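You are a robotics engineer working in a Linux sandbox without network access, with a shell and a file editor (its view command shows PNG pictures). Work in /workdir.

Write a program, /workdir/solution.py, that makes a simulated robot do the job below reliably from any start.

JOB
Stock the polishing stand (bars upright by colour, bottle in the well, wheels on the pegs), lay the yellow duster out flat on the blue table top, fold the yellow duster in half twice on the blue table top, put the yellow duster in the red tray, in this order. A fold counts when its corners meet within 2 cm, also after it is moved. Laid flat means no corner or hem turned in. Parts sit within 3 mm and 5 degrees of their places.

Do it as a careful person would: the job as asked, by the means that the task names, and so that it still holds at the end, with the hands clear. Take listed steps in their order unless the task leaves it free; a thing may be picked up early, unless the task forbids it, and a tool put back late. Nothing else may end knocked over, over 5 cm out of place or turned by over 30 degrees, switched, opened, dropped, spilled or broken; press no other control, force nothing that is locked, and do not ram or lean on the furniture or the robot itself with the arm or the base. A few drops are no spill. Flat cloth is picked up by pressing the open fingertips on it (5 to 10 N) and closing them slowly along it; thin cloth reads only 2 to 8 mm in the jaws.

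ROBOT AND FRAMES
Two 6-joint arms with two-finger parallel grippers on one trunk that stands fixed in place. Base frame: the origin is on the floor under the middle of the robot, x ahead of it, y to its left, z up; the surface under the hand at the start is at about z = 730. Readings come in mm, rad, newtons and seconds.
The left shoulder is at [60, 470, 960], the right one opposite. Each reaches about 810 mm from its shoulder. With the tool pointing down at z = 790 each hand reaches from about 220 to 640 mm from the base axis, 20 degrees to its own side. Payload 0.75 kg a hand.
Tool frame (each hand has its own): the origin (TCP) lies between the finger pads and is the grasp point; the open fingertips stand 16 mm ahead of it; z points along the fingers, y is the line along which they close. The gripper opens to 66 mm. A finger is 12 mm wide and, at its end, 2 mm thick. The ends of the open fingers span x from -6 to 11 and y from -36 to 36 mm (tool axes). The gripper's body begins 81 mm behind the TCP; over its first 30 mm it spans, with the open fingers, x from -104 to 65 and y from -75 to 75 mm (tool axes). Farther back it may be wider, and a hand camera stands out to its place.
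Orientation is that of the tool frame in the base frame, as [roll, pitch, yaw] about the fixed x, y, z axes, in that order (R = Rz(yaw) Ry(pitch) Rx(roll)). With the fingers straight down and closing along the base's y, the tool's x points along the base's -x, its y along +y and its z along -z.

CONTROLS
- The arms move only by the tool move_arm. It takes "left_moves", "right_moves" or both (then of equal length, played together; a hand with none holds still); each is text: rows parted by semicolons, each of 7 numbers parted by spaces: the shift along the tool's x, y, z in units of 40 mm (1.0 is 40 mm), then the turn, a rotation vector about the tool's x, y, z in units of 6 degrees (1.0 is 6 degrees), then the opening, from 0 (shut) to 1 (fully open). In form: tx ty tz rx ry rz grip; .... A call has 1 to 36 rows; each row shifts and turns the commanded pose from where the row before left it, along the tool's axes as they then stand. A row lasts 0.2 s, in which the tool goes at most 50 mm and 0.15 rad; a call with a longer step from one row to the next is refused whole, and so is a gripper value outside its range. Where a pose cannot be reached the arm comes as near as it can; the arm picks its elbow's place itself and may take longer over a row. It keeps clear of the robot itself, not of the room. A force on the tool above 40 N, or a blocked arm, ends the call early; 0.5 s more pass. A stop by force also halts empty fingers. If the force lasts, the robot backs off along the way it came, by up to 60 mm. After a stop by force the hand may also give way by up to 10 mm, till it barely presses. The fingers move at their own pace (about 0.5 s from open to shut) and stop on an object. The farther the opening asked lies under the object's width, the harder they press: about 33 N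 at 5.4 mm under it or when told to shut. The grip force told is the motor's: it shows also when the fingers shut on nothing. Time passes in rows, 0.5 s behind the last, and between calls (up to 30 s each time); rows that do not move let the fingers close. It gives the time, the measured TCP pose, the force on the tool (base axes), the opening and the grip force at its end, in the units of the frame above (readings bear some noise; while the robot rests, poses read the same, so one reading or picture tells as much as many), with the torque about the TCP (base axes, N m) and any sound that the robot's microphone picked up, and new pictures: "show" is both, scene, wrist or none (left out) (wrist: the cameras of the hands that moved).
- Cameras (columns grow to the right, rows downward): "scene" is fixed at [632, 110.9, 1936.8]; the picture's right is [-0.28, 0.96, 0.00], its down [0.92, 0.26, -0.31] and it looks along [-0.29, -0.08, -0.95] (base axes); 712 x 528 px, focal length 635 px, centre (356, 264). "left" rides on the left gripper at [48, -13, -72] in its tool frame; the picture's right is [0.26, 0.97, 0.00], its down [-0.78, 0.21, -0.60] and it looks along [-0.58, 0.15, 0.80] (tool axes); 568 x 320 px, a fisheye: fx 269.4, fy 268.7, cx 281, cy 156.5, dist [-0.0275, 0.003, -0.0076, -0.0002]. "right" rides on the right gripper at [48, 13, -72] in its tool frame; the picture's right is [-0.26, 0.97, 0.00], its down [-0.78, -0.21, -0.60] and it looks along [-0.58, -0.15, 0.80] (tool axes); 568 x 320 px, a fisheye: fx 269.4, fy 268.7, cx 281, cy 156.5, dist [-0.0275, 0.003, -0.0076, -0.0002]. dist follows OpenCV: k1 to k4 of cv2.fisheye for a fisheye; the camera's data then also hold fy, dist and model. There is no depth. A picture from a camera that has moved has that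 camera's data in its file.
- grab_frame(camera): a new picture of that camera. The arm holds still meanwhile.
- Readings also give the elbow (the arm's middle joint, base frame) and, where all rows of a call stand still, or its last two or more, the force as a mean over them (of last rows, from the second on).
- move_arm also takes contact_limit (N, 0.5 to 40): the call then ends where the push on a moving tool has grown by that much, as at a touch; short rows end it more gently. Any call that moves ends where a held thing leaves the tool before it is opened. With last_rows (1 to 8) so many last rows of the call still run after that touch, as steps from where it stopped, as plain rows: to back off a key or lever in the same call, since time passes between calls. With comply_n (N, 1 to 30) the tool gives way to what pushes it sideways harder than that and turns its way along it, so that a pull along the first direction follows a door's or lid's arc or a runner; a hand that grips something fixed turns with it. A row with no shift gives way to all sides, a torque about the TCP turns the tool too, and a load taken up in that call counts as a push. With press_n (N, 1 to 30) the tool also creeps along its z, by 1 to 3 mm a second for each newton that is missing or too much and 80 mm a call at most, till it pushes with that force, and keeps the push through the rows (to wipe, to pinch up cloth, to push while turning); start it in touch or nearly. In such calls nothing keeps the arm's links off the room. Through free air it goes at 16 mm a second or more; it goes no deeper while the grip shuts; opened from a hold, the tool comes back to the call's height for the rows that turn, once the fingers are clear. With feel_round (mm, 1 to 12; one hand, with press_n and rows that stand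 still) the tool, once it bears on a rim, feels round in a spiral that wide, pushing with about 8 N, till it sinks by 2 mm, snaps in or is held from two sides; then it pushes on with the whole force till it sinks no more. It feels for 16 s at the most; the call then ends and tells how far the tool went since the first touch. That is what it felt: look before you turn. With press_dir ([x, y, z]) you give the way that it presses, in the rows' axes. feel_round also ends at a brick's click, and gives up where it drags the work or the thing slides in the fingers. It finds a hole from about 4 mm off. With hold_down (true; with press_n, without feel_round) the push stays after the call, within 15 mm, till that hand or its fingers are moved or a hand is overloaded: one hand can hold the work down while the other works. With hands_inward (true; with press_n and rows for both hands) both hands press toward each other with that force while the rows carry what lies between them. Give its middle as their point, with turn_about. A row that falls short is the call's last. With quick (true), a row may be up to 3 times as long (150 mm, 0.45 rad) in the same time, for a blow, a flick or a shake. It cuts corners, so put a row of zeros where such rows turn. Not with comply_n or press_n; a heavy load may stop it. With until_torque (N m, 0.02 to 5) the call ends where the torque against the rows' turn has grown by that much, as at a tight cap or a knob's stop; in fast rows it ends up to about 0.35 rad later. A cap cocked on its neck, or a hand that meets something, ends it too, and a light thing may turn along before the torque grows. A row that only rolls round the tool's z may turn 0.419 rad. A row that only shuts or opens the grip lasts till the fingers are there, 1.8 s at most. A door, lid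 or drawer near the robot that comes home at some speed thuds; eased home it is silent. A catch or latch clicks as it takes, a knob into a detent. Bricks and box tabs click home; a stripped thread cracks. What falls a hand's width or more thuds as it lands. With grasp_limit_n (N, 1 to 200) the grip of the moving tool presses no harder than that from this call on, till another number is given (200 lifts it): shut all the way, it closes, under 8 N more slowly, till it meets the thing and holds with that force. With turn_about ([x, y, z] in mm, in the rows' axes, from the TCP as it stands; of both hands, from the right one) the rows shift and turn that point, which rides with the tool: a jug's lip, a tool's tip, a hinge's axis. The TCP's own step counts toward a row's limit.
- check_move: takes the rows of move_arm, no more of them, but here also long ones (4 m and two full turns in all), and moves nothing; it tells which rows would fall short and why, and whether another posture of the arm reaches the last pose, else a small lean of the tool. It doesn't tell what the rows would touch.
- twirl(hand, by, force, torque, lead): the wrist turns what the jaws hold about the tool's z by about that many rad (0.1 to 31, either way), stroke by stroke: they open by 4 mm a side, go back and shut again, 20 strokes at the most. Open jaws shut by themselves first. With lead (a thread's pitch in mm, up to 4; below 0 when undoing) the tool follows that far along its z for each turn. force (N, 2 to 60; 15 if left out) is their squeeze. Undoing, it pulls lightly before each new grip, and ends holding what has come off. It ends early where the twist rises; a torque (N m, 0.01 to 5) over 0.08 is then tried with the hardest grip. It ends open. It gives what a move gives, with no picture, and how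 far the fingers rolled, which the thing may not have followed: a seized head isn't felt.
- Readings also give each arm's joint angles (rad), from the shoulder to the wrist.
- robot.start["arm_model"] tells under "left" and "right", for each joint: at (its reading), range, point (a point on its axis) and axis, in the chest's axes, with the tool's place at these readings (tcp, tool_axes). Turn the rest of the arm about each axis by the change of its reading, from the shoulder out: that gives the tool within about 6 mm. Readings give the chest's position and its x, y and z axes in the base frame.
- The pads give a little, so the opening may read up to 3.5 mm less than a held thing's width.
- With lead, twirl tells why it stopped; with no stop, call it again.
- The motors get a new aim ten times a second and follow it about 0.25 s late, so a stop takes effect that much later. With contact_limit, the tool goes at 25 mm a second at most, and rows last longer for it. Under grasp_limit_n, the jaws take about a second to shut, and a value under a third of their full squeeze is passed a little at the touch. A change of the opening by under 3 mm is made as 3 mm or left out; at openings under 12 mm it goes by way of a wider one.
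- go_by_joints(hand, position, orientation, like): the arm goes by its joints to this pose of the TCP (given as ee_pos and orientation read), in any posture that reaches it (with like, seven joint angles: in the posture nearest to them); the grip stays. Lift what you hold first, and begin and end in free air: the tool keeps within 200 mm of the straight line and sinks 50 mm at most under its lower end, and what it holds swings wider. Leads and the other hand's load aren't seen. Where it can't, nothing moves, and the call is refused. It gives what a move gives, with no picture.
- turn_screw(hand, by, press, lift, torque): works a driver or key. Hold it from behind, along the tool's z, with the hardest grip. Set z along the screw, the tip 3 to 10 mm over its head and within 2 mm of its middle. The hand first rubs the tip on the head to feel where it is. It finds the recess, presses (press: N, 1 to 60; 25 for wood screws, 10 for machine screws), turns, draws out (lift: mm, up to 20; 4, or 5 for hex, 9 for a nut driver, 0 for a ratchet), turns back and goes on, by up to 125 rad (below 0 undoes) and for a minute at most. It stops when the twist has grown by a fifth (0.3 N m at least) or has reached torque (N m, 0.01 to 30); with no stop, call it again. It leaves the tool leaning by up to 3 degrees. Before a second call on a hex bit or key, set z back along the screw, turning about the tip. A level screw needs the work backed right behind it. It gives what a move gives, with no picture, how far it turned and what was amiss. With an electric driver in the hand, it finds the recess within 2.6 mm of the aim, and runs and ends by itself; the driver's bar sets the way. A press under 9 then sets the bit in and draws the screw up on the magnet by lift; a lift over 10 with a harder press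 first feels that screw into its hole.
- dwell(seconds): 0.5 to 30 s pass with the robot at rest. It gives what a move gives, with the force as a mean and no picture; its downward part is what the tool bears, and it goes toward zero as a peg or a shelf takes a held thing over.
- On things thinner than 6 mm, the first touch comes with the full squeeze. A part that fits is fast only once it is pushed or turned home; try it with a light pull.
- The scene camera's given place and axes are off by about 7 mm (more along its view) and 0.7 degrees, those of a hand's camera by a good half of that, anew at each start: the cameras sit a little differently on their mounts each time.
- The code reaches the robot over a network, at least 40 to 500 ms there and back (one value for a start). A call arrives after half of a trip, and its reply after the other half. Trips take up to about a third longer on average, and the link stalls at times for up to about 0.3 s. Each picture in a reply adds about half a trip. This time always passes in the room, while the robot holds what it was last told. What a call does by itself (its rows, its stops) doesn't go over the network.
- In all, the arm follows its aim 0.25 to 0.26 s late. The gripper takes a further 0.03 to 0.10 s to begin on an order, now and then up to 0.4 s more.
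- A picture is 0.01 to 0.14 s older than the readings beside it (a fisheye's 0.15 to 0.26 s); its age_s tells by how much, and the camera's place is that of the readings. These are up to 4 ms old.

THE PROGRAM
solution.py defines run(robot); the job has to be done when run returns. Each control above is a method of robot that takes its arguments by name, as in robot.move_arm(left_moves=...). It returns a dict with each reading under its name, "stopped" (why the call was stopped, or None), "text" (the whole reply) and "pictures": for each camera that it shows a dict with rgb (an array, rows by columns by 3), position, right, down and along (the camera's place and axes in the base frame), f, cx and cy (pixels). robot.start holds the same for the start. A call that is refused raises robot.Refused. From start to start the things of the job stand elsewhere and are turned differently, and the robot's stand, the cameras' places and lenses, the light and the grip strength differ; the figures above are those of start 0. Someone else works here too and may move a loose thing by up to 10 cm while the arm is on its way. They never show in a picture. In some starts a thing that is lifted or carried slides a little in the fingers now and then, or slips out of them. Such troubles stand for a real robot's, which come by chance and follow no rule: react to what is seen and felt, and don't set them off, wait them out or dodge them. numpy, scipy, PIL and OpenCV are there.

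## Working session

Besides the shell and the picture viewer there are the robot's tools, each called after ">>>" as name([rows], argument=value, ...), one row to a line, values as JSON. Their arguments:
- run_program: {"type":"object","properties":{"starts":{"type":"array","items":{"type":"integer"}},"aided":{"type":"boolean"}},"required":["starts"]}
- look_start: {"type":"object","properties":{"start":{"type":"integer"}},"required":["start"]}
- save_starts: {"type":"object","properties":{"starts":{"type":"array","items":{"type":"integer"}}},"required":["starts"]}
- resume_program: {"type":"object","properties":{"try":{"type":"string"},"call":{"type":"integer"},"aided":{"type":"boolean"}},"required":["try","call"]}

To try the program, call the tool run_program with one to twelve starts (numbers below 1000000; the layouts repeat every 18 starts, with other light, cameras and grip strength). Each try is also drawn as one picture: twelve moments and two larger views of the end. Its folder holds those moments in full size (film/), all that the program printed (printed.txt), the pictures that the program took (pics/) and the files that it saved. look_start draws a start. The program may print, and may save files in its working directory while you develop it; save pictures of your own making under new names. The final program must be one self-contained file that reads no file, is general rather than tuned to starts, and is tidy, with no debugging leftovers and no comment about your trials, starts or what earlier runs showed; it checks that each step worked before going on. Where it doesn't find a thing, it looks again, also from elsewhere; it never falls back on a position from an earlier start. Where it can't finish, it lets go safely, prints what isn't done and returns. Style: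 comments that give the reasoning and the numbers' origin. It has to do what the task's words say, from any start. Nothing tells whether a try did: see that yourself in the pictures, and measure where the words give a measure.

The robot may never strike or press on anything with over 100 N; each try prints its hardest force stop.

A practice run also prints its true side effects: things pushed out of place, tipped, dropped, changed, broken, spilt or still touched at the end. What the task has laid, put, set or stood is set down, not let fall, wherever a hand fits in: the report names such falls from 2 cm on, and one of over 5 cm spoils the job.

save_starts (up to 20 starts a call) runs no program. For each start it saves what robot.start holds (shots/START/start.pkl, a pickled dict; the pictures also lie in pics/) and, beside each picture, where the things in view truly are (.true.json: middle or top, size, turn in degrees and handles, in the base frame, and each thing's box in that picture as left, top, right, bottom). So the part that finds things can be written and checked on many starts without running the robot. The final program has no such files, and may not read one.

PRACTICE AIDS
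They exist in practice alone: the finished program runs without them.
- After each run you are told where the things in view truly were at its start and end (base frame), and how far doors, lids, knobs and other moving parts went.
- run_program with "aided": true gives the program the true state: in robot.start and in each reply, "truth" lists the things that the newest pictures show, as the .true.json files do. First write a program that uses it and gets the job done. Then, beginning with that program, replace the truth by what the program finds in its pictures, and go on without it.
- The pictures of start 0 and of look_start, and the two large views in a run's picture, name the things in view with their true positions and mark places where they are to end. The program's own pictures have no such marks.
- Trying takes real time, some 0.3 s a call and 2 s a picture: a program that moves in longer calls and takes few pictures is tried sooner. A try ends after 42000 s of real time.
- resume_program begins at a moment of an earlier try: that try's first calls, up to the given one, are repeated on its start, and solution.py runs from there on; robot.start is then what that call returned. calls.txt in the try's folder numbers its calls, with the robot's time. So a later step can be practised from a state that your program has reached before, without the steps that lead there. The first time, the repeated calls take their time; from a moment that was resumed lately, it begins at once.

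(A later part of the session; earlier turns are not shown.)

```bash
cd /workdir && cat src/50_stock.py
```

```text
# ---------------------------------------------------------------- stocking the stand

SYMMETRIES = {"bar": [np.eye(3), np.diag([-1, -1, 1]), np.diag([1, -1, -1]), np.diag([-1, 1, -1])],
              "bottle": [rot_z(k * 15 * DEG) for k in range(24)]}
SYMMETRIES["wheel"] = SYMMETRIES["bottle"]
# N. The plastic bottle gets a light grip; a wheel needs a firm one, or the peg's top tips it in the jaws.
SQUEEZE = {"bar": 28.0, "bottle": 20.0, "wheel": 40.0}


class Grip:
    """A way to hold a kind of part: `tool` is the tool's pose in the part's frame."""

    def __init__(self, kind, heading, lean):
        # The fingers cross the part's axis at `cross` and end `beyond` it: high on a bar and clear of
        # the rack, on the bottle's straight side, and with 3 mm to spare under them on a wheel.
        cross, beyond = {"bar": (23.0, 12.0), "bottle": (2.0, 12.0), "wheel": (1.5, 5.5)}[kind]
        if lean < -40 * DEG:
            beyond = 5.0                # these grips are for a fallen part, which lies low
        R = hand_turn(heading, lean)
        self.tool = Pose(cross * UP + R @ (-TIP_X, 0, beyond - TIP), R)
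        self.width = np.ptp(SHAPES[kind] @ R[:, 1])
        self.opening = min(FULL_OPEN, self.width + 16)
        self.square = abs(np.sin(2 * heading)) < 0.1


# Leaning forward lengthens the reach. A fallen part is stood up by leaning from +42 to -48 degrees.
LEANS = np.radians([0, 8, 16, 24, 31, 37, 42, 46, 50, -12, -24, -36, -48, -90])
# Where a bar's faces can't be got at, it is taken across a diagonal and moved into the open.
DIAGONAL = np.arctan2(11, 17)
GRIPS = {kind: [Grip(kind, heading, lean) for lean in LEANS for heading in headings]
         for kind, headings in (("bar", (0, np.pi / 2, DIAGONAL, -DIAGONAL)), ("bottle", [0]), ("wheel", [0]))}


def hovering(tool, height):
    """The tool drawn back along the fingers till their tips are so high over the table."""
    tips = tool((TIP_X, 0, TIP))[2] - TABLE_Z
    return tool.backed(max(0.0, height - tips) / -tool.R[2, 2])


class Seat:
    """A part's place. `rim` is how far over it the part meets the pocket, well or peg."""

    def __init__(self, colour, pose, rim=0.0):
        self.colour, self.pose, self.rim = colour, pose, rim


class Stocker(Pilot):

    def tag_colours(self):
        """The colour of each pocket's tag."""
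        order = max(itertools.permutations(range(3)), key=lambda order: self.tag_votes[range(3), order].sum())
        return [BAR_COLOURS[k] for k in order]

    def seats(self):
        """Bars, bottle, wheels. The far seats come first, so that no filled one is in the hand's way."""
        def seat(colour, xy, top):
            return Seat(colour, self.stand * Pose((*xy, PLATE_TOP - SHAPES[KINDS[colour]][:, 2].min())), top - PLATE_TOP)

        def far_first(seats):
            return sorted(seats, key=lambda seat: -norm(seat.pose.p - self.right.shoulder))

        return (far_first([seat(colour, pocket, RACK_TOP) for colour, pocket in zip(self.tag_colours(), POCKETS)])
                + [seat("red", WELL, RACK_TOP)] + far_first([seat("grey", peg, PEG_TOP) for peg in PEGS]))

    def merit(self, arm, tool, opening, underside, columns):
        """How well a hand fits at a pose, and the gap that it leaves to other things; None if it can't be there."""
        if abs(tool.R[2, 1]) > 0.2 or tool.R[2, 2] > -0.55 or arm.room(tool) < 0:
            return None
        hover = hovering(tool, FLIGHT)
        room = min(arm.room(pose) for pose in (tool, hover, tool.raised(FLIGHT)))
        points = hand_points(opening)
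        floor = np.maximum(underside, TABLE_Z + PLATE_TOP * self.on_stand(tool(points), 1))
        if room < 0 or (tool(points)[:, 2] - floor).min() < 2 or tool(HAND_BODY)[:, 2].min() < underside + 12:
            return None
        gap = min(columns.clearance(pose(points)) for pose in (tool, tool.toward(hover, 0.5), hover))
        q = arm.solve(tool)
        lean = np.arccos(min(1.0, -tool.R[2, 2]))
        return min(gap, 14) + 30 * min(room, 0.2) - 7 * lean - 2 * abs(q[3]) - 1.5 * abs(q[5]), gap

    def holds(self, part, pose, spare, least, among=None):
        """For each arm and grip, or for those `among`, the best tool pose at a part's pose, with a gap of at least `least`."""
        columns, best = self.obstacles(part), {}
        underside = pose(SHAPES[part.kind])[:, 2].min()
        for (arm, grip), turn in itertools.product(among or itertools.product(self.arms, GRIPS[part.kind]), SYMMETRIES[part.kind]):
            tool = pose * Pose(R=turn) * grip.tool
            merit = self.merit(arm, tool, min(grip.width + spare, FULL_OPEN), underside, columns)
            if merit and merit[1] >= least and merit[0] > best.get((arm, grip), (-99,))[0]:
                best[arm, grip] = merit[0], tool
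        return best

    def free_spots(self, part):
        """Places on the table where a part can be set down to be taken anew, the roomiest nearby first."""
        columns, spots = self.obstacles(part), []
        for x, y in itertools.product(range(-190, 120, 40), range(-440, 200, 40)):
            spot = self.table((x, y, 0))
            gap = min(columns.clearance(spot[None]), norm(self.heap - spot).min(initial=999))
            if gap > 55 and not self.on_stand(spot, 45) and norm(spot - self.tray.p) > TRAY_HALF:
                spots.append((min(gap, 110) - 0.08 * norm(spot - part.pose.p), spot[:2]))
        return [spot for _, spot in sorted(spots, key=lambda pair: -pair[0])[:30]]

    def plan(self, part, seat):
        """The next carry on the way to the seat: arm, grip, the tool's pose at both ends, and the goal."""
        def carry(picks, puts, goal):
            common = [key for key in picks if key in puts and (key[1].square or goal is not seat)]
            if common:
                key = max(common, key=lambda key: picks[key][0] + puts[key][0] + 30 * key[1].square)
                return (*key, picks[key][1], puts[key][1], goal)
            return None

        for least in (7.0, 2.0):
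            picks, finals = self.holds(part, part.pose, 16, least), self.holds(part, seat.pose, 8, least)
            if carry(picks, finals, seat):
                return carry(picks, finals, seat)
            # No one grip suits both ends: go by way of a free spot, turning the part or standing it up.
            yaws = self.stand.yaw + np.radians((0, 90, 45, 135) if part.kind == "bar" else [0])
            spots = self.free_spots(part) if picks and finals else []
            for spot, yaw in itertools.product(spots, yaws):
                stop = Seat(part.colour, resting(part.kind, *spot, yaw))
                first = carry(picks, self.holds(part, stop.pose, 16, 10.0, picks), stop)
                if first and carry(self.holds(part, stop.pose, 16, 10.0, finals), finals, seat):
                    return first
            for spot in [] if part.upright else spots:
                standing = self.holds(part, resting(part.kind, *spot), 16, 10.0)
                for yaw in np.radians(range(0, 360, 45)) if standing else ():
                    stop = Seat(part.colour, Pose(at(spot, part.pose.p[2] - TABLE_Z), rot_z(yaw) @ part.pose.R))
                    first = carry(picks, self.holds(part, stop.pose, 16, 10.0, picks), stop)
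                    if first and carry(self.holds(part, stop.pose, 16, 10.0, standing), standing, stop):
                        return first
        return None

    def inspect(self, spot):
        """Look at a spot of the table with the nearer hand's camera."""
        arm = min(self.arms, key=lambda arm: norm(arm.shoulder - spot))
        for yaw, lean in ((0, 0), (0, 25), (70, 0), (-70, 0), (130, 0), (-130, 0)):
            pose = self.viewpoint(arm, spot, np.arctan2(*(spot - arm.shoulder)[1::-1]) + yaw * DEG, lean * DEG, 200)
            if pose:
                self.park(self.other(arm))
                self.fly(arm, pose, opening=FULL_OPEN)
                self.notice(self.look(arm))
                return

    def search(self, colour, closely):
        """Look for loose parts of a colour: from above, then with the hands out of the way, then with them."""
        def found():
            return [part for part in self.loose if part.colour == colour]

        self.notice(self.look())
        if not found():
            self.park()
            self.notice(self.look())
        for y, x in itertools.product(range(-400, 401, 160), (-150, 60)):
            if not found():
                self.inspect(self.table((x, y, 0)))
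        for part in found():
            if closely or not part.upright:     # from above, a fallen part and a standing one may look alike
                self.inspect(part.pose.p)
        return found()

    def pick(self, arm, part, grip, tool):
        """Take a part. Returns it as last seen, or None if it isn't where the plan had it or isn't gripped."""
        self.park(self.other(arm))
        top = part.points[:, 2].max() - TABLE_Z
        self.fly(arm, hovering(tool, FLIGHT + 10), opening=FULL_OPEN)
        for height in (top + 14, 0):
            view = self.look(arm)
            near = [new for new in (self.notice(view) if height else []) if new.colour == part.colour
                    and norm(new.pose.p - part.pose.p) < 15]
            seen = near[0] if near else tracked(view, part)
            turns = [rotvec(seen.pose.R @ turn @ part.pose.R.T) for turn in SYMMETRIES[part.kind]] if seen else [UP]
            turn = min(turns, key=norm) * (part.kind == "bar" or not part.upright)
            self.loose = [other for other in self.loose if other is not part and other is not seen] + [seen] * bool(seen)
            if not seen or norm(turn) > 15 * DEG:
                note("pick: not seen or turned", part.colour, turn)
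                self.go(arm, hovering(tool, FLIGHT + 10))
                return None
            note("pick: seen", part.colour, seen.match, seen.pose.p - part.pose.p, turn[2] / DEG)
            turn = rot_z(turn[2])
            tool, part = Pose(seen.pose.p + turn @ (tool.p - part.pose.p), turn @ tool.R), seen
            if height:
                self.go(arm, hovering(tool, height), speed=15, opening=grip.opening)
        self.go(arm, tool.backed(8), speed=10)
        self.go(arm, tool, speed=5)
        self.hold_still({arm: 0}, 2, grasp_limit_n=SQUEEZE[part.kind])
        note("pick: shut", arm.width, grip.width, arm.pose.p - tool.p)
        if not (-7 if grip.square else -25) < arm.width - grip.width < 2.5:
            self.hold_still({arm: grip.opening})
            self.go(arm, hovering(tool, FLIGHT + 10), speed=15)
            return None
        return part

    def held_pose(self, view, part, held):
        """Where the part sits in the tool frame, given where it last sat; None if the picture doesn't tell.

        Between the jaws it can slide along the tool's x and z, and turn about y.
        """
        view, hand, shape = copy.copy(view), view.arm.pose, COLOURED[part.kind]
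        view.clear = view.clear.copy()
        for colour, (_, y) in zip(self.tag_colours(), POCKETS):
            if colour == part.colour:   # the tag would pass for a piece of the bar
                view.cover(self.stand(box_points(*TAG_X, y - TAG_HALF, y + TAG_HALF, RACK_TOP, RACK_TOP)), 6)

        def slid(start):
            return lambda v: hand * Pose(v[:3], rot(v[3:])) * start

        def spread(mm, degrees):
            return mm, 0.7, mm, 0.7 * DEG, degrees * DEG, 0.7 * DEG

        down = -hand.R[2] * (1, 0, 1)
        starts = [Pose(slide * down + (x, 0, 0), rot_y(turn * DEG)) * held for slide, x, turn in
                  ((0, 0, 0), (5, 0, 0), (11, 0, 0), (3, 5, 0), (0, -5, 0), (-7, 0, 0), (18, 0, 0), (26, 0, 0), (2, 0, 10), (2, 0, -10))]
        near = grown(view.silhouette(hand(held(SHAPES[part.kind]))), 50) & view.clear
        outlines = [Outline(view, blob) for blob, _ in itertools.islice(patches(view, part.colour, near), int(part.kind != "wheel"))]
        starts[1:1] = [hand.inv() * outline.fit(shape, slid(held), spread(10, 15)) for outline in outlines]
        best, score = None, 0.35
        for start in starts:
            pose, share = sharpened(view, part.kind, slid(start), spread(3, 2), (7, 4, 2, 2))
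            # Edges of the background can fit a pose as well, so a larger change has to fit better.
            sits = hand.inv() * pose
            share -= min(0.15, norm(sits.p - held.p) / 80 + norm(rotvec(sits.R @ held.R.T)) / 2)
            if share > score and all(outline.match(pose(shape)) > 0.7 for outline in outlines):
                best, score = sits, share
            if score > 0.7:
                break
        note("held", score, best and (best.p - held.p, rotvec(best.R @ held.R.T) / DEG))
        return best

    def stand_shift(self, view, hidden):
        """What carries the stand from its calibrated place to where this picture has it."""
        for body in [hidden] + [part.points for part in self.seated + self.loose]:
            view.cover(body, 4)
        guess = self.seen_from(view, "stand")
        x, hits, sought = fit_edges(view, STAND_EDGES, lambda x: guess.moved(x[:3], x[3:]),
                                    [2.0] * 3 + [0.3 * DEG] * 3, (6, 4, 2, 2))
        note("stand shift", hits, sought, x[:3], x[3:] / DEG)
        if hits < max(25, 0.5 * sought):
            return Pose()
        return view.pose * guess.moved(x[:3], x[3:]).inv() * self.stand.inv()

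    def lower(self, arm, tool, rim):
        """Take the held part down to where the tool is at `tool`. True if it gets there."""
        def over():
            return arm.pose.p[2] - tool.p[2]

        def aside():
            return norm((arm.pose.p - tool.p)[:2])

        # Each call starts from the measured pose, so short steps take out the joints' lag. They all
        # go down: after a step up the shoulder would stick while the wrist swings the part outward.
        self.go(arm, tool.raised(rim + 15), speed=10)
        while over() > rim + 4.5 and arm.width > 10:
            before = over()
            if self.play({arm: [tool.raised(before - 4.0)]}) or (over() > before - 0.3 and arm.force[2] > 20):
                return False
        note("entry", arm.pose.p - tool.raised(rim).p)
        if aside() > 5 or arm.width < 10:
            return False
        self.press(arm, 4, over())
        if over() > rim - 6 > 0 and aside() < 4 and arm.width > 10:
            self.hold_still({arm: 0}, 3, press_n=5, press_dir=list(arm.aim_R.T @ -UP), feel_round=4)
            note("felt", arm.pose.p - tool.p)
        if 2.5 < over() < max(rim - 6, 10) and arm.width > 10:
            self.press(arm, 10, over())
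        note("down", arm.pose.p - tool.p)
        return over() < max(5.0, 0.3 * rim) and aside() < 6 and arm.width > 10

    def refuge(self, arm, part, held):
        """A place to set the held part down: upright in a free spot, else back where it came from."""
        columns = self.obstacles()
        for spot, yaw in itertools.product(self.free_spots(part), np.radians(range(0, 360, 30))):
            pose = resting(part.kind, *spot, yaw)
            merit = self.merit(arm, pose * held.inv(), FULL_OPEN, TABLE_Z, columns)
            if merit and merit[1] > 5 and arm.room(pose * held.inv()) > 0.05:
                return Seat(part.colour, pose)
        return Seat(part.colour, part.pose)

    def put(self, arm, part, grip, tool, seat):
        """Carry the part just gripped to a seat and leave it there. False if it has to be found anew."""
        held, aim = grip.tool.inv(), tool * grip.tool.inv()
        shape = SHAPES[part.kind]
        held = Pose(arm.pose.inv()(part.pose.p) * (1, 0, 1), held.R)
        self.loose = [other for other in self.loose if other is not part]
        # Straight up, unless something stands so close that the part is better drawn out along the fingers.
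        here, columns = arm.pose, self.obstacles()
        gaps = [columns.clearance(pose(held(shape))) for pose in (here.raised(30), here.backed(30))]
        self.go(arm, here.raised(FLIGHT) if gaps[0] > min(8.0, gaps[1]) else here.backed(FLIGHT), speed=20)
        for tries_left in range(5, -1, -1):
            # A part that has turned in the jaws may have put its seat out of reach.
            if tries_left == 1 or arm.room(aim * held.inv()) < -0.04:
                seat = self.refuge(arm, part, held)
                aim = seat.pose
            # From back along the fingers the camera has both the part and the stand in view.
            tool = aim * held.inv()
            if arm.width > 10:
                self.fly(arm, tool.backed((seat.rim + 32) / -tool.R[2, 2]), held(shape))
            if arm.width < 10:
                note("dropped")
                self.hold_still({arm: FULL_OPEN})
                self.park(arm)
                return False
            view = self.look(arm)
            held = self.held_pose(view, part, held) or held
            shift = self.stand_shift(view, arm.pose(held(shape))) if seat.rim else Pose()
            tool = shift * aim * held.inv()
            if tries_left and arm.room(aim * held.inv()) < -0.04:
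                continue
            self.go(arm, Pose(at(tool.p, arm.pose.p[2] - TABLE_Z), tool.R), speed=15)
            if self.lower(arm, tool, seat.rim) or not tries_left:
                break
            self.go(arm, tool.raised(seat.rim + 32), speed=10)
        self.hold_still({arm: min(FULL_OPEN, grip.width + (8 if seat.rim else 16))}, 2)
        self.go(arm, hovering(tool, aim(shape)[:, 2].max() - TABLE_Z + 20), speed=10)
        self.go(arm, hovering(tool, FLIGHT + 10), opening=FULL_OPEN)
        placed = Part(part.colour, aim)
        if seat.rim and tracked(self.look(arm), Part(part.colour, shift * aim)):
            self.seated.append(placed)
            return True
        if not seat.rim:
            self.loose.append(placed)
        return False

    def fill(self, seat):
        """Bring a part to its seat. False if none can be got at, or none stays there."""
        trouble = False
        for _ in range(8):
            plans = [(part, self.plan(part, seat)) for part in self.search(seat.colour, trouble)]
            plans = [(part, plan) for part, plan in plans if plan]
            if not plans and trouble:
                break
            trouble = True
            if not plans:
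                continue
            part, (arm, grip, pick, put, goal) = max(plans, key=lambda pair: pair[1][4] is seat)
            note("PLAN", part.colour, part.pose.p, arm.name, "lean", np.arccos(-pick.R[2, 2]) / DEG, "width", grip.width, "direct", goal is seat)
            part = self.pick(arm, part, grip, pick)
            if part and self.put(arm, part, grip, put, goal):
                return True
        return False

    def empty_seats(self):
        return [seat for seat in self.seats() if all(norm(part.pose.p - seat.pose.p) > 10 for part in self.seated)]

    def check_stand(self):
        """Forget the seated parts that no close picture shows at their places."""
        missing = self.seated
        for yaw, lean in ((0, 0), (50, 10), (-45, 0), (25, 30), (80, 25), (10, -20)):
            pose = self.viewpoint(self.right, self.stand.p, yaw * DEG, lean * DEG, 170)
            if missing and pose:
                self.fly(self.right, pose, opening=FULL_OPEN)
                view = self.look(self.right)
                missing = [part for part in missing if not tracked(view, part)]
        note("STAND MISSING", [part.colour for part in missing])
        self.seated = [part for part in self.seated if part not in missing]

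    def stock(self):
        """Fill the empty seats, and make sure that all parts sit in the end."""
        for _ in range(3):
            # A fallen part may be hemmed in by others, so its seat is tried again whenever another is filled.
            for _ in self.seats():
                if not any(self.fill(seat) for seat in self.empty_seats()):
                    break
            self.check_stand()
            self.park()
            if not self.empty_seats():
                return
        raise Failed("the stand lacks: " + ", ".join(KINDS[seat.colour] for seat in self.empty_seats()))
```

```bash
cd /workdir && grep -n -E 'STOP|STAND|STOCK|PLAN|DUSTER' runs/109_start61/out.txt | cut -c1-170 | sed -n 12,50p; python3 -c "
import json
for t in json.load(open('shots/7/pics/000_scene.true.json')) if 0 else []: print(t)
"; ls runs/109_start61 | head -20; python3 - <<'EOF'
import pickle,glob
d=pickle.load(open(sorted(glob.glob('/workdir/runs/109_start61/v0*.pkl'))[0],'rb'))
for t in d['truth']: print({k:v for k,v in t.items() if k in('name','middle','size','turn','top')})
EOF
python3 dev/raw.py 1 1.5 109_start61:2; cat src/40_parts.py
```

```text
97:[545 1048s 937w] PLAN grey [ 317.1 -197.4  739. ] right lean 0.00 width 50.00 direct True
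113:[625 1194s 1058w] STAND MISSING []
120:[683 1305s 1148w] STAND MISSING []
127:[741 1415s 1239w] STAND MISSING []
128:[742 1419s 1242w] STOCKED ['the stand lacks: bar']
137:[750 1449s 1311w] STOP stopped in row 20 (left hand): the force on the tool passed its limit 
145:[764 1488s 1399w] STOP stopped in row 3 (left hand): the force on the tool passed its limit a
158:[783 1543s 1497w] STOP stopped in row 5 (left hand): the force on the tool passed its limit a
171:[801 1596s 1640w] STOP stopped in row 7 (left hand): the force on the tool passed its limit a
195:[843 1726s 1946w] STOP stopped in row 4 (left hand): the force on the tool passed its limit a
202:[854 1759s 2030w] STOP stopped in row 5 (left hand): the force on the tool passed its limit a
217:[873 1814s 2176w] STOP stopped in row 19 (left hand): the force on the tool passed its limit 
220:[878 1830s 2223w] STOP stopped in row 12 (left hand): the force on the tool passed its limit 
228:[891 1878s 2331w] STOP stopped in row 17 (left hand): the force on the tool passed its limit 
284:[1012 2239s 3096w] DUSTER []
291:[1023 2272s 3188w] STOP stopped in row 3 (left hand): the force on the tool passed its limit a
312:[1052 2364s 3417w] STOP stopped in row 4 (right hand): the held thing left the tool; the comma
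324:[1072 2432s 3534w] STOP stopped in row 18 (left hand): the force on the tool passed its limit 
325:[1073 2434s 3535w] STOP stopped in row 4 (left hand): the force on the tool passed its limit a
326:[1074 2435s 3536w] STOP stopped in row 2 (left hand): the force on the tool passed its limit a
408:[1224 2899s 4337w] DUSTER ['the duster is not folded twice and in the tray']
415:[1281 3006s 4418w] STAND MISSING []
422:[1339 3114s 4497w] STAND MISSING []
429:[1397 3224s 4578w] STAND MISSING []
430:[1398 3228s 4580w] STAND ['the stand lacks: bar'] RSS 213
calls.txt
ck1006.pkl
ck1013.pkl
ck1024.pkl
ck1041.pkl
ck1059.pkl
ck1071.pkl
ck1080.pkl
ck1091.pkl
ck1108.pkl
ck1115.pkl
ck1131.pkl
ck1155.pkl
ck1162.pkl
ck1173.pkl
ck1190.pkl
ck1207.pkl
ck1224.pkl
ck742.pkl
ck743.pkl
{'name': 'compound bar', 'size': [34.0, 22.0, 72.0]}
{'name': 'compound bar', 'size': [34.0, 22.0, 72.0]}
{'name': 'compound bar', 'size': [34.0, 22.0, 72.0]}
{'name': 'felt wheel', 'size': [50.0, 50.0, 18.0]}
{'name': 'felt wheel', 'size': [50.0, 50.0, 18.0]}
{'name': 'felt wheel', 'size': [50.0, 50.0, 18.0]}
{'name': 'polish bottle', 'size': [32.0, 32.0, 80.0]}
{'name': 'yellow duster'}
{'name': 'blue table top', 'top': [393.0, 80.0, 730.0], 'size': [980.0, 465.0]}
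{'name': 'red tray', 'top': [350.0, 375.0, 734.0], 'size': [200.0, 200.0]}
{'name': 'brown spares box left lid wing'}
{'name': 'brown spares box lid'}
{'name': 'brown spares box lid flap'}
{'name': 'brown spares box right lid wing'}
{'name': 'brown spares box left back ear'}
{'name': 'brown spares box back wall'}
# ---------------------------------------------------------------- finding the parts

def lathed(*profile):
    return np.vstack([ring(radius, z, 20) for radius, z in profile])


# Each kind about its middle, own z up as it is to stand. `coloured` leaves out the bottle's white cap.
SHAPES = {"bar": box_points(-11, 11, -17, 17, -36, 36),
          "bottle": lathed((16, -40), (16, 12), (9, 40)),
          "wheel": lathed((25, -9), (25, 9))}
COLOURED = dict(SHAPES, bottle=lathed((16, -40), (16, 12), (14, 19), (9, 26)))
TRAY_HALF, TRAY_RIM, TRAY_FLOOR = 105.0, 25.0, 4.0
TRAY = box_points(-TRAY_HALF, TRAY_HALF, -TRAY_HALF, TRAY_HALF, 0, TRAY_RIM)
KINDS = {"blue": "bar", "green": "bar", "brown": "bar", "red": "bottle", "grey": "wheel"}
# The ways a kind can rest on the table: upright first, then as it may lie after a fall.
ON_SIDE = rot_y(np.pi / 2)
STANCES = {"bar": [np.eye(3), ON_SIDE, ON_SIDE @ rot_z(np.pi / 2)], "bottle": [np.eye(3), ON_SIDE],
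           "wheel": [np.eye(3)]}


def resting(kind, x, y, yaw=0.0, stance=np.eye(3), floor=0.0):
    return Pose(at((x, y), floor - (SHAPES[kind] @ stance[2]).min()), rot_z(yaw) @ stance)


def drum_edges(radius, low, high, eye, rims):
    """The two sides of a cylinder about z, and what shows from `eye` of the rims at these heights."""
    edges = []
    for z in rims:
        rim = edge_ring((0, 0, z), radius, ANY, -1, int(2.5 * radius))
        end_shows = eye[2] > high if z == high else eye[2] < low
        edges.append(rim[end_shows | (np.sum(rim[:, 3:6] * (eye - rim[:, :3]), 1) > 0)])
    if norm(eye[:2]) > 1.3 * radius:
        for side in (-1, 1):
            out = rot_z(np.arctan2(eye[1], eye[0]) + side * np.arccos(radius / norm(eye[:2])))[:, 0]
            edges.append(edge_line(radius * out + low * UP, radius * out + high * UP, out, ANY, 2.0))
    return edges


def part_edges(kind, eye):
    """The edges of a part that show from `eye`, in its own frame."""
    if kind == "wheel":
        face = 9.0 * np.sign(eye[2])
        return np.vstack(drum_edges(25.0, -9, 9, eye, (-9, 9)) + [edge_ring((0, 0, face), 5.5, ANY, 1, 24)])
    if kind == "bottle":
        return np.vstack(drum_edges(16.0, -40, 12, eye, [-40]) + drum_edges(8.7, 27, 40, eye, [40]))
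    half, edges = np.diag(SHAPES[kind].max(0)), []
    for k, a, b in itertools.product(range(3), (-1, 1), (-1, 1)):
        faces = a * half[k - 1], b * half[k - 2]
        if any((eye - face) @ face > 0 for face in faces):
            edges.append(edge_line(sum(faces) - half[k], sum(faces) + half[k], unit(faces[0]), ANY, 2.0))
    return np.vstack(edges)


def sharpened(view, kind, pose_of, spread, reaches=(5, 3, 2)):
    """The pose pose_of(x) at which a part's edges lie on the picture's, and the share of them that do."""
    x, hits, sought = fit_edges(view, lambda eye: part_edges(kind, eye.p), lambda x: pose_of(x).inv() * view.pose,
                                spread, reaches)
    return pose_of(x), hits / max(sought, 30)


class Part:
    def __init__(self, colour, pose, match=1.0):
        self.colour, self.kind, self.pose, self.match = colour, KINDS[colour], pose, match

    @property
    def upright(self):
        return abs(self.pose.R[2, 2]) > 0.9

    @property
    def points(self):
        return self.pose(SHAPES[self.kind])


class Outline:
    """The free border of a patch of colour, to which the outline of a convex body is fitted."""

    def __init__(self, view, blob):
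        self.view, self.blob = view, blob
        contours = cv2.findContours(blob.astype(np.uint8), cv2.RETR_EXTERNAL, cv2.CHAIN_APPROX_NONE)[0]
        border = np.vstack(contours)[:, 0]
        border = border[view.shows(border) & grown(view.clear, -2)[border[:, 1], border[:, 0]]]
        # Outlines are convex in a pinhole picture, so work in one that looks straight at the patch.
        ahead = view.lens.rays(mask_pixels(blob).mean(0))
        across = unit(np.cross((0, 1, 0), ahead))
        self.axes = np.c_[across, np.cross(ahead, across), ahead]
        self.border = self.flat(view.lens.rays(border[::max(1, len(border) // 120)]))

    def flat(self, camera_points):
        X = camera_points @ self.axes
        return X[:, :2] / np.maximum(X[:, 2:], 1e-3) * self.view.lens.focal[0]

    def misses(self, points):
        """Pixels by which the border lies outside the body's outline."""
        flat = self.flat(self.view.pose.inv()(points))
        hull = flat[cv2.convexHull(flat.astype(np.float32), returnPoints=False)[:, 0]]
        sides = unit(np.roll(hull, -1, 0) - hull)
        normals = np.c_[sides[:, 1], -sides[:, 0]]
        return (self.border @ normals.T - np.sum(normals * hull, 1)).max(1) + 1.0    # colour ends a pixel early

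    def fit(self, shape, pose_of, spread):
        """The pose pose_of(x) that fits best. A last unknown takes up how generously the patch was cut."""
        spread = np.r_[spread, 1.5]
        x = np.zeros(len(spread))
        for scale in (6.0, 1.2):
            x = least_squares(lambda v: np.r_[softened(self.misses(pose_of(v[:-1])(shape)) + v[-1], scale),
                                              2 * v / spread], x, x_scale=spread, max_nfev=15).x
        return pose_of(x[:-1])

    def match(self, points):
        """The overlap of patch and body, as a part of what either covers in the clear."""
        body, blob = self.view.silhouette(points), grown(self.blob, 1)
        return np.sum(body & blob & self.view.clear) / max(1, np.sum((body | blob) & self.view.clear))


def part_in(view, blob, colour, floor=0.0):
    """The part, resting so high over the table, that explains a patch best; or None."""
    kind, outline, found = KINDS[colour], Outline(view, blob), []
    if len(outline.border) < 12:
        return None
    for stance in STANCES[kind]:
        lying = stance[2, 2] < 0.5
        x, y, _ = view.lift(mask_pixels(blob).mean(0), resting(kind, 0, 0, 0, stance, floor).p[2] - TABLE_Z)
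        yaws = np.arange(0, 180, 45) if kind == "bar" else np.arange(0, 360, 60) if lying else [0]
        for yaw in np.radians(yaws):
            pose = outline.fit(COLOURED[kind], lambda v: resting(kind, x + v[0], y + v[1], yaw + v[2], stance, floor),
                               (30, 30, 1.0))
            # A part counts as fallen only where that explains its patch clearly better.
            found.append(Part(colour, pose, outline.match(pose(COLOURED[kind])) - 0.05 * lying))
        if max(part.match for part in found) > 0.86:
            break
    part = max(found, key=lambda part: part.match)
    rough = part.pose
    part.pose = sharpened(view, kind, lambda v: rough.moved((v[0], v[1], 0), v[2] * UP), (4, 4, 0.3), (3, 2, 2))[0]
    return part


def tracked(view, part):
    """The part where a picture has it, if that is close to its known place. It need not show whole."""
    pose, share = sharpened(view, part.kind, lambda v: part.pose.moved((v[0], v[1], 0), v[2] * UP),
                            (3, 3, 0.05), (10, 6, 3, 2))
    body = view.silhouette(pose(COLOURED[part.kind])) & view.clear
    coloured = view.painted(part.colour)[body].sum() / max(body.sum(), 200)
    note("tracked", part.colour, share, coloured, pose.p - part.pose.p)
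    return Part(part.colour, pose, share) if min(share, coloured) > 0.3 and share + coloured > 1.05 else None


def patches(view, colour, region):
    """Patches of a part's colour with holes and notches filled, each with its area in mm2."""
    mask = view.painted(colour) & region
    if colour == "grey":
        mask &= view.light > 0.8 * np.median(view.light[region & view.clear])
    for blob in blobs(grown(grown(mask, -1), 1), 40):
        pixels = mask_pixels(blob)
        filled = cv2.fillConvexPoly(blob.astype(np.uint8), cv2.convexHull(pixels.astype(np.int32)), 1) > 0
        distance = norm(view.lift(pixels.mean(0), 20) - view.pose.p)
        yield filled, filled.sum() * (distance / view.lens.focal[0]) ** 2


class Finder(World):
    """Keeps track of the loose parts."""

    def __init__(self, robot):
        super().__init__(robot)
        self.loose, self.seated, self.tray, self.heap = [], [], None, np.zeros((0, 3))

    def find_tray(self, view):
        """The tray is the one large red thing on the table. True if it is found."""
        for blob, area in patches(view, "red", self.over_table(view.spots(), 10)):
            if area > 15000:
                outline, (x, y, _) = Outline(view, blob), view.lift(mask_pixels(blob).mean(0), 10)
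                fits = [outline.fit(TRAY, lambda v: on_table(x + v[0], y + v[1], yaw + v[2]), (40, 40, 1.0))
                        for yaw in (0.0, 45 * DEG)]
                best = max(fits, key=lambda pose: outline.match(pose(TRAY)))
                if outline.match(best(TRAY)) > 0.85:
                    self.tray = on_table(*best.p[:2], wrap(best.yaw, np.pi / 2))
                    return True
        return False

    def on_stand(self, points, margin=0.0):
        return (np.abs(self.stand.inv()(points)[..., :2]) < np.add(PLATE_HALF, margin)).all(-1)

    def parts_seen(self, view):
        region = self.over_table(view.spots(), 10) | self.over_table(view.spots(80), 10)
        stand = view.silhouette(self.stand(box_points(*STAND_BOX)))
        for body in [part.points for part in self.seated] + [self.tray(TRAY)]:
            region &= ~grown(view.silhouette(body), 3)
        region &= ~grown(grown(view.painted("yellow"), -1), 4)      # the duster's shaded folds look brown
        seen = []
        for colour, kind in KINDS.items():
            found = []
            for blob, area in patches(view, colour, region & ~grown(stand, 2) if kind == "wheel" else region):
                # From a bar's end face (750 mm2) to its broadside (2900), less what may be hidden.
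                part = part_in(view, blob, colour) if 450 < area < 5000 else None
                if part and self.on_stand(part.pose.p, -3):
                    part = part_in(view, blob, colour, PLATE_TOP)
                if part and part.match > 0.62 and self.over_table(part.pose.p, -5):
                    found.append(part)
            found.sort(key=lambda part: -part.match)
            seen += found[:len(PEGS) if kind == "wheel" else 1]
        return seen

    def notice(self, view):
        """Bring the loose parts up to date with a picture. Returns those that it shows."""
        def plain(part):
            shown = view.shows(view.project(part.points)).mean()
            return shown > 0.7 and norm(part.pose.p - view.pose.p) < 380 if view.arm else shown > 0.55

        def same(a, b):
            return a.colour == b.colour and (a.kind != "wheel" or norm(a.pose.p - b.pose.p) < 40)

        def gone(part):
            return plain(part) and not view.painted(part.colour)[view.silhouette(part.points)].mean() > 0.25

        seen = [part for part in self.parts_seen(view) if plain(part)]
        if view.arm is None:
            self.heap = view.lift(mask_pixels(grown(view.painted("yellow"), -1))[::10], 10)
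        self.loose = seen + [old for old in self.loose if not any(same(old, new) for new in seen) and not gone(old)]
        return seenTraceback (most recent call last):
  File "/workdir/dev/raw.py", line 15, in <module>
    tx,ty=v.d['given']['table'][:2]; u=v.project(np.array([380,ty,800.])).astype(int)
          ~~~~~~~~~~~~^^^^^^^^^
KeyError: 'table'
```

View /workdir/v/a.png

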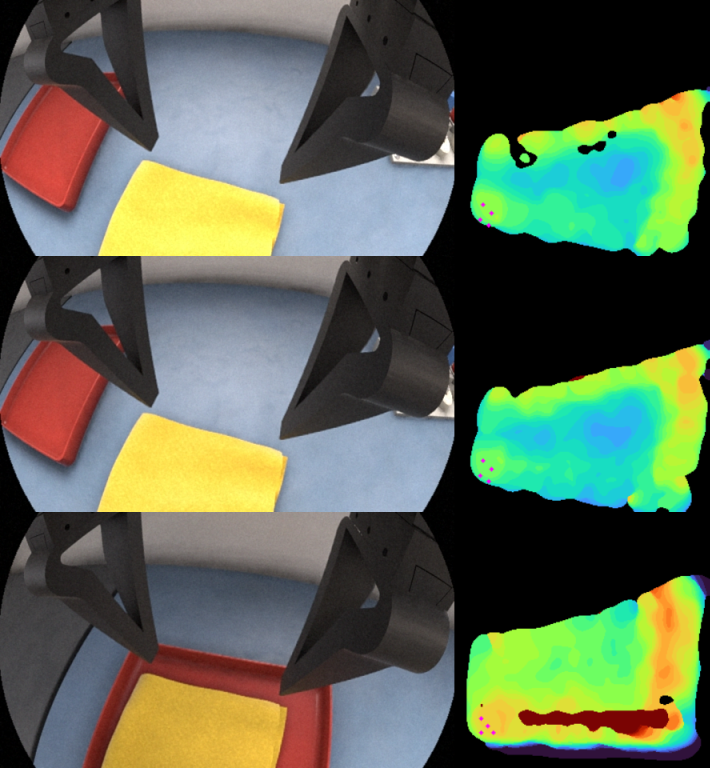

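```bash
cd /workdir && python3 - <<'EOF'
import pickle,glob,cv2,numpy as np
fs=sorted(glob.glob('/workdir/runs/109_start61/v???.pkl'))
d=pickle.load(open(fs[0],'rb'))
for t in d['truth'][:8]: print({k:v for k,v in t.items() if k not in('box','own_corners')})
ims=[]
for f in fs:
    d=pickle.load(open(f,'rb'))
    if d['name']=='scene': ims.append((f,d['rgb']))
print([f[-7:-4] for f,_ in ims][:40])
out=np.hstack([cv2.resize(ims[k][1][120:400,130:480],None,fx=1.6,fy=1.6) for k in (1,12)])
cv2.imwrite('v/a.png',out[...,::-1])
EOF
grep -l . runs/*_start7/out.txt runs/*_start25/out.txt runs/*_start43/out.txt | xargs grep -E 'PLAN brown|STOCKED' | cut -c1-160
```

```text
{'name': 'compound bar', 'centre': [200.0, -67.0, 766.0], 'size': [34.0, 22.0, 72.0], 'yaw': -53.0, 'tilt': 0, 'foot_top_z': [730.0, 802.0]}
{'name': 'compound bar', 'centre': [324.0, -287.0, 766.0], 'size': [34.0, 22.0, 72.0], 'yaw': -116.0, 'tilt': 0, 'foot_top_z': [730.0, 802.0]}
{'name': 'compound bar', 'centre': [327.0, -80.0, 766.0], 'size': [34.0, 22.0, 72.0], 'yaw': -99.0, 'tilt': 0, 'foot_top_z': [730.0, 802.0]}
{'name': 'felt wheel', 'centre': [246.0, 30.0, 739.0], 'size': [50.0, 50.0, 18.0], 'yaw': -53.0, 'tilt': 0, 'foot_top_z': [730.0, 748.0]}
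{'name': 'felt wheel', 'centre': [318.0, -196.0, 739.0], 'size': [50.0, 50.0, 18.0], 'yaw': 88.0, 'tilt': 0, 'foot_top_z': [730.0, 748.0]}
{'name': 'felt wheel', 'centre': [236.0, -333.0, 739.0], 'size': [50.0, 50.0, 18.0], 'yaw': 119.0, 'tilt': 0, 'foot_top_z': [730.0, 748.0]}
{'name': 'polish bottle', 'centre': [335.0, -372.0, 770.0], 'size': [32.0, 32.0, 80.0], 'yaw': 44.0, 'tilt': 0, 'foot_top_z': [730.0, 810.0]}
{'name': 'yellow duster', 'centre': [428.0, 96.0, 746.0], 'corners': [[348.0, 105.0, 734.0], [417.0, -46.0, 733.0], [529.0, 152.0, 739.0], [485.0, 216.0, 732.0]], 'top_z': 780.0, 'lies_open': 0.31}
['002', '025', '026', '027', '053', '055', '081', '105', '107', '133', '135', '161', '173', '195', '218', '253', '255', '281', '283', '309', '331', '333', '359', '361', '387', '410', '412', '438', '440', '466', '489', '491', '517', '519', '545', '568', '570', '596', '598', '627']
runs/012_start7/out.txt:[24 61s 65w] PLAN brown [199.9 -67.7 766. ] left lean 12.00 width 40.50 direct False
runs/012_start7/out.txt:[42 94s 89w] PLAN brown [284. 160. 766.] right lean 31.00 width 22.00 direct True
runs/013_start7/out.txt:[24 60s 57w] PLAN brown [200.  -68.3 766. ] left lean 12.00 width 40.50 direct False
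runs/013_start7/out.txt:[43 96s 83w] PLAN brown [284.3 159.8 766. ] right lean 31.00 width 22.00 direct True
runs/029_start7/out.txt:[24 62s 89w] PLAN brown [200.2 -68.3 766. ] left lean 12.00 width 40.50 direct False
runs/029_start7/out.txt:[44 98s 132w] PLAN brown [284.1 159.8 766. ] right lean 31.00 width 22.00 direct True
runs/029_start7/out.txt:[334 688s 978w] STOCKED
runs/030_start7/out.txt:[24 61s 65w] PLAN brown [200.4 -68.3 766. ] left lean 12.00 width 40.50 direct False
runs/030_start7/out.txt:[43 96s 95w] PLAN brown [283.4 159.9 766. ] right lean 31.00 width 22.00 direct True
runs/030_start7/out.txt:[197 378s 377w] STOCKED
runs/039_start7/out.txt:[24 65s 105w] PLAN brown [201.1 -68.3 766. ] left lean 12.00 width 40.50 direct False
runs/039_start7/out.txt:[43 101s 141w] PLAN brown [284.4 159.7 766. ] right lean 31.00 width 22.00 direct True
runs/039_start7/out.txt:[198 389s 441w] STOCKED
runs/045_start7/out.txt:[24 61s 69w] PLAN brown [200.9 -67.9 766. ] left lean 12.00 width 40.50 direct False
runs/045_start7/out.txt:[43 96s 100w] PLAN brown [284.3 160.2 766. ] right lean 31.00 width 22.00 direct True
runs/045_start7/out.txt:[196 365s 375w] STOCKED
runs/089_start25/out.txt:[24 61s 94w] PLAN brown [197.2 -70.5 766. ] left lean 12.00 width 40.50 direct False
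runs/089_start25/out.txt:[44 96s 126w] PLAN brown [285.2 159.2 766. ] right lean 31.00 width 22.00 direct True
runs/089_start25/out.txt:[198 366s 412w] STOCKED
runs/101_start43/out.txt:[26 60s 85w] PLAN brown [200.6 -68.7 766. ] left lean 12.00 width 40.50 direct False
runs/101_start43/out.txt:[46 94s 113w] PLAN brown [268.  158.4 766. ] right lean 24.00 width 22.00 direct True
runs/101_start43/out.txt:[203 341s 359w] STOCKED []
```

View /workdir/v/a.png

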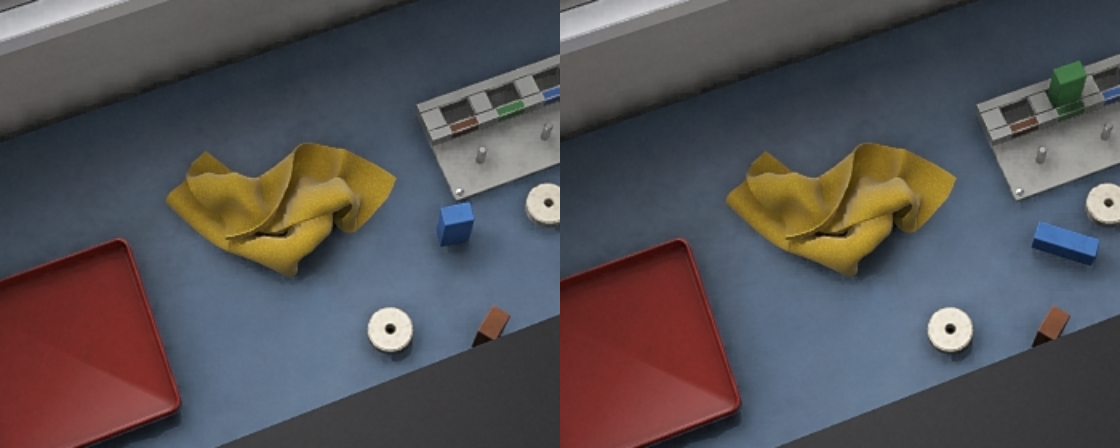

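```bash
cd /workdir && sed -n 110,296p src/30_world.py; cat dev/off.py; grep -h 'scene stand' runs/{089,101,109}_start*/out.txt | awk '{print $(NF-2),$(NF-1)}' | tr '\n' ' ' | cut -c1-100
```

```text
    @property
    def table(self):
        return self.thing_pose("table")

    def look(self, arm=None):
        """A new picture from an arm's camera, or from the scene camera."""
        name = arm.name if arm else "scene"
        picture = self.robot.grab_frame(camera=name)["pictures"][name]
        read_q = arm.read_q if arm else None
        view = View(picture, self.camera_pose(arm, read_q, self.errors))
        view.arm, view.read_q = arm, read_q
        if arm:
            rows, columns = np.indices(view.clear.shape)
            view.clear = np.hypot(columns - view.lens.centre[0], rows - view.lens.centre[1]) < 265   # the lens's rim
            for body in finger_bodies(arm.width):
                view.cover(arm.pose(body), 3)
        else:
            for body in arm_bodies(self.left) + arm_bodies(self.right):
                view.cover(body, 0)
            view.cover(box_points(-240, PLATFORM_X, -590, 590, PLATFORM_Z - 60, PLATFORM_Z), 0)
        if name not in self.references:
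            self.references[name] = view.table_chroma(self.over_table(view.spots(), -10))
        view.reference = self.references[name]
        return view

    def over_table(self, points, margin=0.0):
        """Which points lie over the blue top, widened by `margin`; till that is found, right ahead."""
        if "table" not in self.given:
            return (np.abs(points[..., :2] - (450, 100)) < (200, 400)).all(-1)
        return (np.abs(self.table.inv()(points)[..., :2]) < TABLE_HALF + margin).all(-1)

    def seen_from(self, view, thing, errors=None):
        """The camera's pose in a thing's frame."""
        errors = errors or self.errors
        if thing == "fingers":
            return self.mount(view.arm, errors)
        return self.thing_pose(thing, errors).inv() * self.camera_pose(view.arm, view.read_q, errors)

    def adjust(self, scale=0.6):
        """Fit all errors to all sightings."""
        names = list(self.SPREAD)
        spread = np.concatenate([self.SPREAD[name] for name in names])
        cuts = np.cumsum([len(self.SPREAD[name]) for name in names])[:-1]

        def residuals(x):
            errors = dict(zip(names, np.split(x, cuts)))
            # Neighbouring samples share their errors, so each counts for less than its own 0.3 px.
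            return np.concatenate([x / spread] + [
                softened(matches.misses(self.seen_from(matches.view, thing, errors)), scale) * 0.7
                for thing, matches in self.sightings])

        x = least_squares(residuals, np.concatenate([self.errors[name] for name in names]),
                          x_scale=spread, max_nfev=12).x
        self.errors = dict(zip(names, np.split(x, cuts)))
        for arm in self.arms:
            arm.offset = self.errors[arm.name]

    def sight_stand(self, view, search):
        """Match the stand's edges, from a camera whose direction may be `search` off. True if found."""
        guess = self.seen_from(view, "stand")
        steps = np.arange(-search, search + 1e-6, 0.8 * DEG) if search else [0.0]
        rolls = (-3 * DEG, 0.0, 3 * DEG) if search else [0.0]
        trials = [guess * Pose(R=rot(turn)) for turn in itertools.product(steps, steps, rolls)]
        trials.sort(key=lambda pose: -edge_score(view, pose, STAND_EDGES[::2]))
        fits = []
        for trial in trials[:4]:
            x, hits, sought = fit_edges(view, STAND_EDGES, lambda x: trial.moved(x[:3], x[3:]),
                                        [10.0] * 3 + [0.05] * 3, (6, 4, 3, 2))
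            fits.append((hits, sought, trial.moved(x[:3], x[3:])))
        hits, sought, pose = max(fits, key=lambda fit: fit[0])
        note("stand seen", view.arm.name, hits, sought)
        if hits < max(50, 0.5 * sought):
            return False
        self.sightings.append(("stand", Matches(view, pose, STAND_EDGES, 2)))
        for k, (_, y) in enumerate(POCKETS):
            pixels = view.project([(np.mean(TAG_X), y + dy, RACK_TOP) for dy in range(-12, 13, 4)], pose)
            columns, rows = np.rint(pixels[view.shows(pixels)]).astype(int).T
            self.tag_votes[k] += [view.painted(colour)[rows, columns].sum() for colour in BAR_COLOURS]
        return True

    def sight_fingers(self, views):
        """Match the fingertips' outline, which ties the camera's mount to the jaws.

        In the mean of several pictures the dark fingers stay sharp and all else blurs to grey.
        """
        arm = views[0].arm
        mean = View(dict(views[0].picture, rgb=np.mean([view.rgb for view in views], 0)), views[0].pose)
        mean.arm = arm
        edges, guess = fingertip_edges(arm.width), self.given[arm.name]
        trials = [guess.moved(shift) for shift in itertools.product(range(-10, 11), range(-8, 9), range(-12, 13, 4))]
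        trial = max(trials, key=lambda pose: edge_score(mean, pose, edges[::2]))
        x, hits, sought = fit_edges(mean, edges, trial.moved, [3.0] * 3, (6, 4, 3, 2))
        note("fingers seen", arm.name, hits, sought, trial.moved(x).p - guess.p)
        if hits > 0.5 * sought:
            self.sightings += 2 * [("fingers", Matches(mean, trial.moved(x), edges, 2))]

    def sight_table(self, view, reach):
        matches = Matches(view, self.seen_from(view, "table"), TABLE_EDGES, reach)
        self.sightings.append(("table", matches))

    def park(self, *arms):
        """Beside the shoulders the hands hide nothing of the table from above."""
        paths = {}
        for arm in arms or self.arms:
            outward = np.sign(arm.shoulder[1])
            goal = Pose(arm.shoulder + (215, outward * 170, 10), hand_turn(outward * 20 * DEG))
            if norm(arm.pose.p - goal.p) > 40:
                paths[arm] = arm.swing(goal)
        if paths:
            self.play(paths)

    def find_table_and_stand(self, view):
        """First places of both in the scene camera's picture. True if they are found."""
        def best_of(edges, trials, blur):
            return max(trials, key=lambda t: edge_score(view, on_table(*t).inv() * view.pose, edges, blur))

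        blue = blobs((norm(view.chroma - view.reference) < 0.09) & view.clear, 5000)
        if not blue:
            return False
        spots = view.lift(mask_pixels(grown(blue[0], -2)), 0)[:, :2]
        middle = np.percentile(spots, (1, 99), axis=0).mean(0)
        trials = itertools.product(middle[0] + np.arange(-60, 61, 10), middle[1] + np.arange(-100, 101, 10),
                                   np.arange(-8, 9, 2) * DEG)
        self.given["table"] = np.array(best_of(TABLE_EDGES[::2], trials, 3.0))

        grey = blobs(grown(grown(view.painted("grey") & self.over_table(view.spots(), -15), -2), 2), 1500)
        if not grey:
            return False
        middle = np.median(view.lift(mask_pixels(grey[0]), 12), 0)
        trials = itertools.product(middle[0] + np.arange(-18, 19, 6), middle[1] + np.arange(-18, 19, 6),
                                   np.arange(-180, 180, 4) * DEG)
        self.given["stand"] = np.array(best_of(STAND_EDGES[::3], trials, 2.0))
        for reach in (6, 4, 2, 2):
            self.sightings = [("stand", Matches(view, self.seen_from(view, "stand"), STAND_EDGES, reach))]
            self.sight_table(view, 2 * reach)
            self.adjust(reach / 4)
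        matches = self.sightings[0][1]
        note("scene stand", matches.hits(self.seen_from(view, "stand")), matches.sought, self.stand.p, self.table.p)
        return matches.hits(self.seen_from(view, "stand")) > 0.45 * matches.sought

    def viewpoint(self, arm, target, yaw, lean, lowest=150.0):
        """The nearest pose in reach whose camera has `target` in the free part of its picture."""
        R = hand_turn(yaw, lean)
        sight = R @ unit(np.array([-0.4, -0.08 * np.sign(self.given[arm.name].p[1]), 0.92]))
        for distance in range(150, 560, 20):
            pose = Pose(target - distance * sight - R @ self.given[arm.name].p, R)
            if (pose.p[2] > TABLE_Z + lowest and arm.room(pose) > 0.03 and pose.p[0] > PLATFORM_X + 60
                    and pose.p[0] < self.table.p[0] + TABLE_HALF[0] - 150):
                return pose
        return None

    def calibrate(self):
        self.park()
        if not any(self.find_table_and_stand(self.look()) for _ in range(3)):
            raise Failed("the stand and the table were not found")
        # Views of the stand that differ in heading and lean separate the joints' errors;
        # views along the table's edges carry the fit into the rest of the left arm's work space.
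        plans = {self.right: [(0, 0), (50, 10), (-45, 0), (80, 25), (10, -20), (25, 30)],
                 self.left: [(-55, 20), (-85, 30), (-30, 35), (-110, 20), (-65, 40)]}
        for arm, turns in plans.items():
            views, seen = [], 0
            for yaw, lean in turns:
                pose = self.viewpoint(arm, self.stand.p, yaw * DEG, lean * DEG)
                if pose is None or seen == 4:
                    continue
                self.play({arm: arm.swing(pose)})
                views.append(self.look(arm))
                if self.sight_stand(views[-1], 2.4 * DEG if seen else 8.8 * DEG):
                    seen += 1
                    self.adjust()
            if not seen:
                raise Failed("the %s hand's camera did not find the stand" % arm.name)
            for spot, yaw in (((-170, -50), -130), ((-150, 330), 70)) if arm is self.left else (((-170, -250), 120),):
                pose = self.viewpoint(arm, self.table((*spot, 0)), yaw * DEG, 0.0)
                if pose is not None:
                    self.play({arm: arm.swing(pose)})
                    views.append(self.look(arm))
            self.park(arm)
            self.sight_fingers(views)
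            earlier = list(self.sightings)
            for reach in (8, 4, 2):
                self.sightings = list(earlier)
                for view in views:
                    self.sight_table(view, reach)
                self.adjust(max(0.6, reach / 4))
        self.sightings = []             # their pictures take much memory
note = cloth_truth = checkpoint = spy_corner = lambda *words: None  # dbg
from lib import *
import lib,pickle,glob,sys
sys.path.insert(0,'/workdir')
from mont import mont
np.set_printoptions(suppress=True,precision=1,linewidth=220)
def load(f):
    d=pickle.load(open(f,'rb'));L=d['lens']
    pic=dict(rgb=d['rgb'],f=L['focal'][0],fy=L['focal'][1],cx=L['centre'][0],cy=L['centre'][1],dist=L['dist'])
    v=View(pic,Pose(d['p'],d['R']));v.clear=np.unpackbits(d['clear'])[:v.clear.size].reshape(v.clear.shape)>0;v.reference=d['ref'];v.d=d;v.name=d['name'];v.truth=d['truth']
    v.hands={k:Pose(p,R) for k,(p,R,w) in d['hands'].items()}
    return v
def img(v,s=1): return cv2.resize(v.rgb.astype(np.uint8),None,fx=s,fy=s,interpolation=cv2.INTER_CUBIC)
def dots(im,px,s=1,c=(255,0,255),r=1):
    for u in np.atleast_2d(px):
        if abs(u).max()<5000: cv2.circle(im,tuple(((u+.5)*s-.5).round().astype(int).tolist()),r,c,-1)
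    return im
def show(ims,cols=2,s=1,labels=None,out='/workdir/v/a.png'): mont(ims,cols,s,out,labels)
86.9 730. 29.7 730. 116.6 730. 228.9 730. 124.9 730. 129.6 730. 84.2 730. 190.2 730. 81.6 730. 27.2 
```

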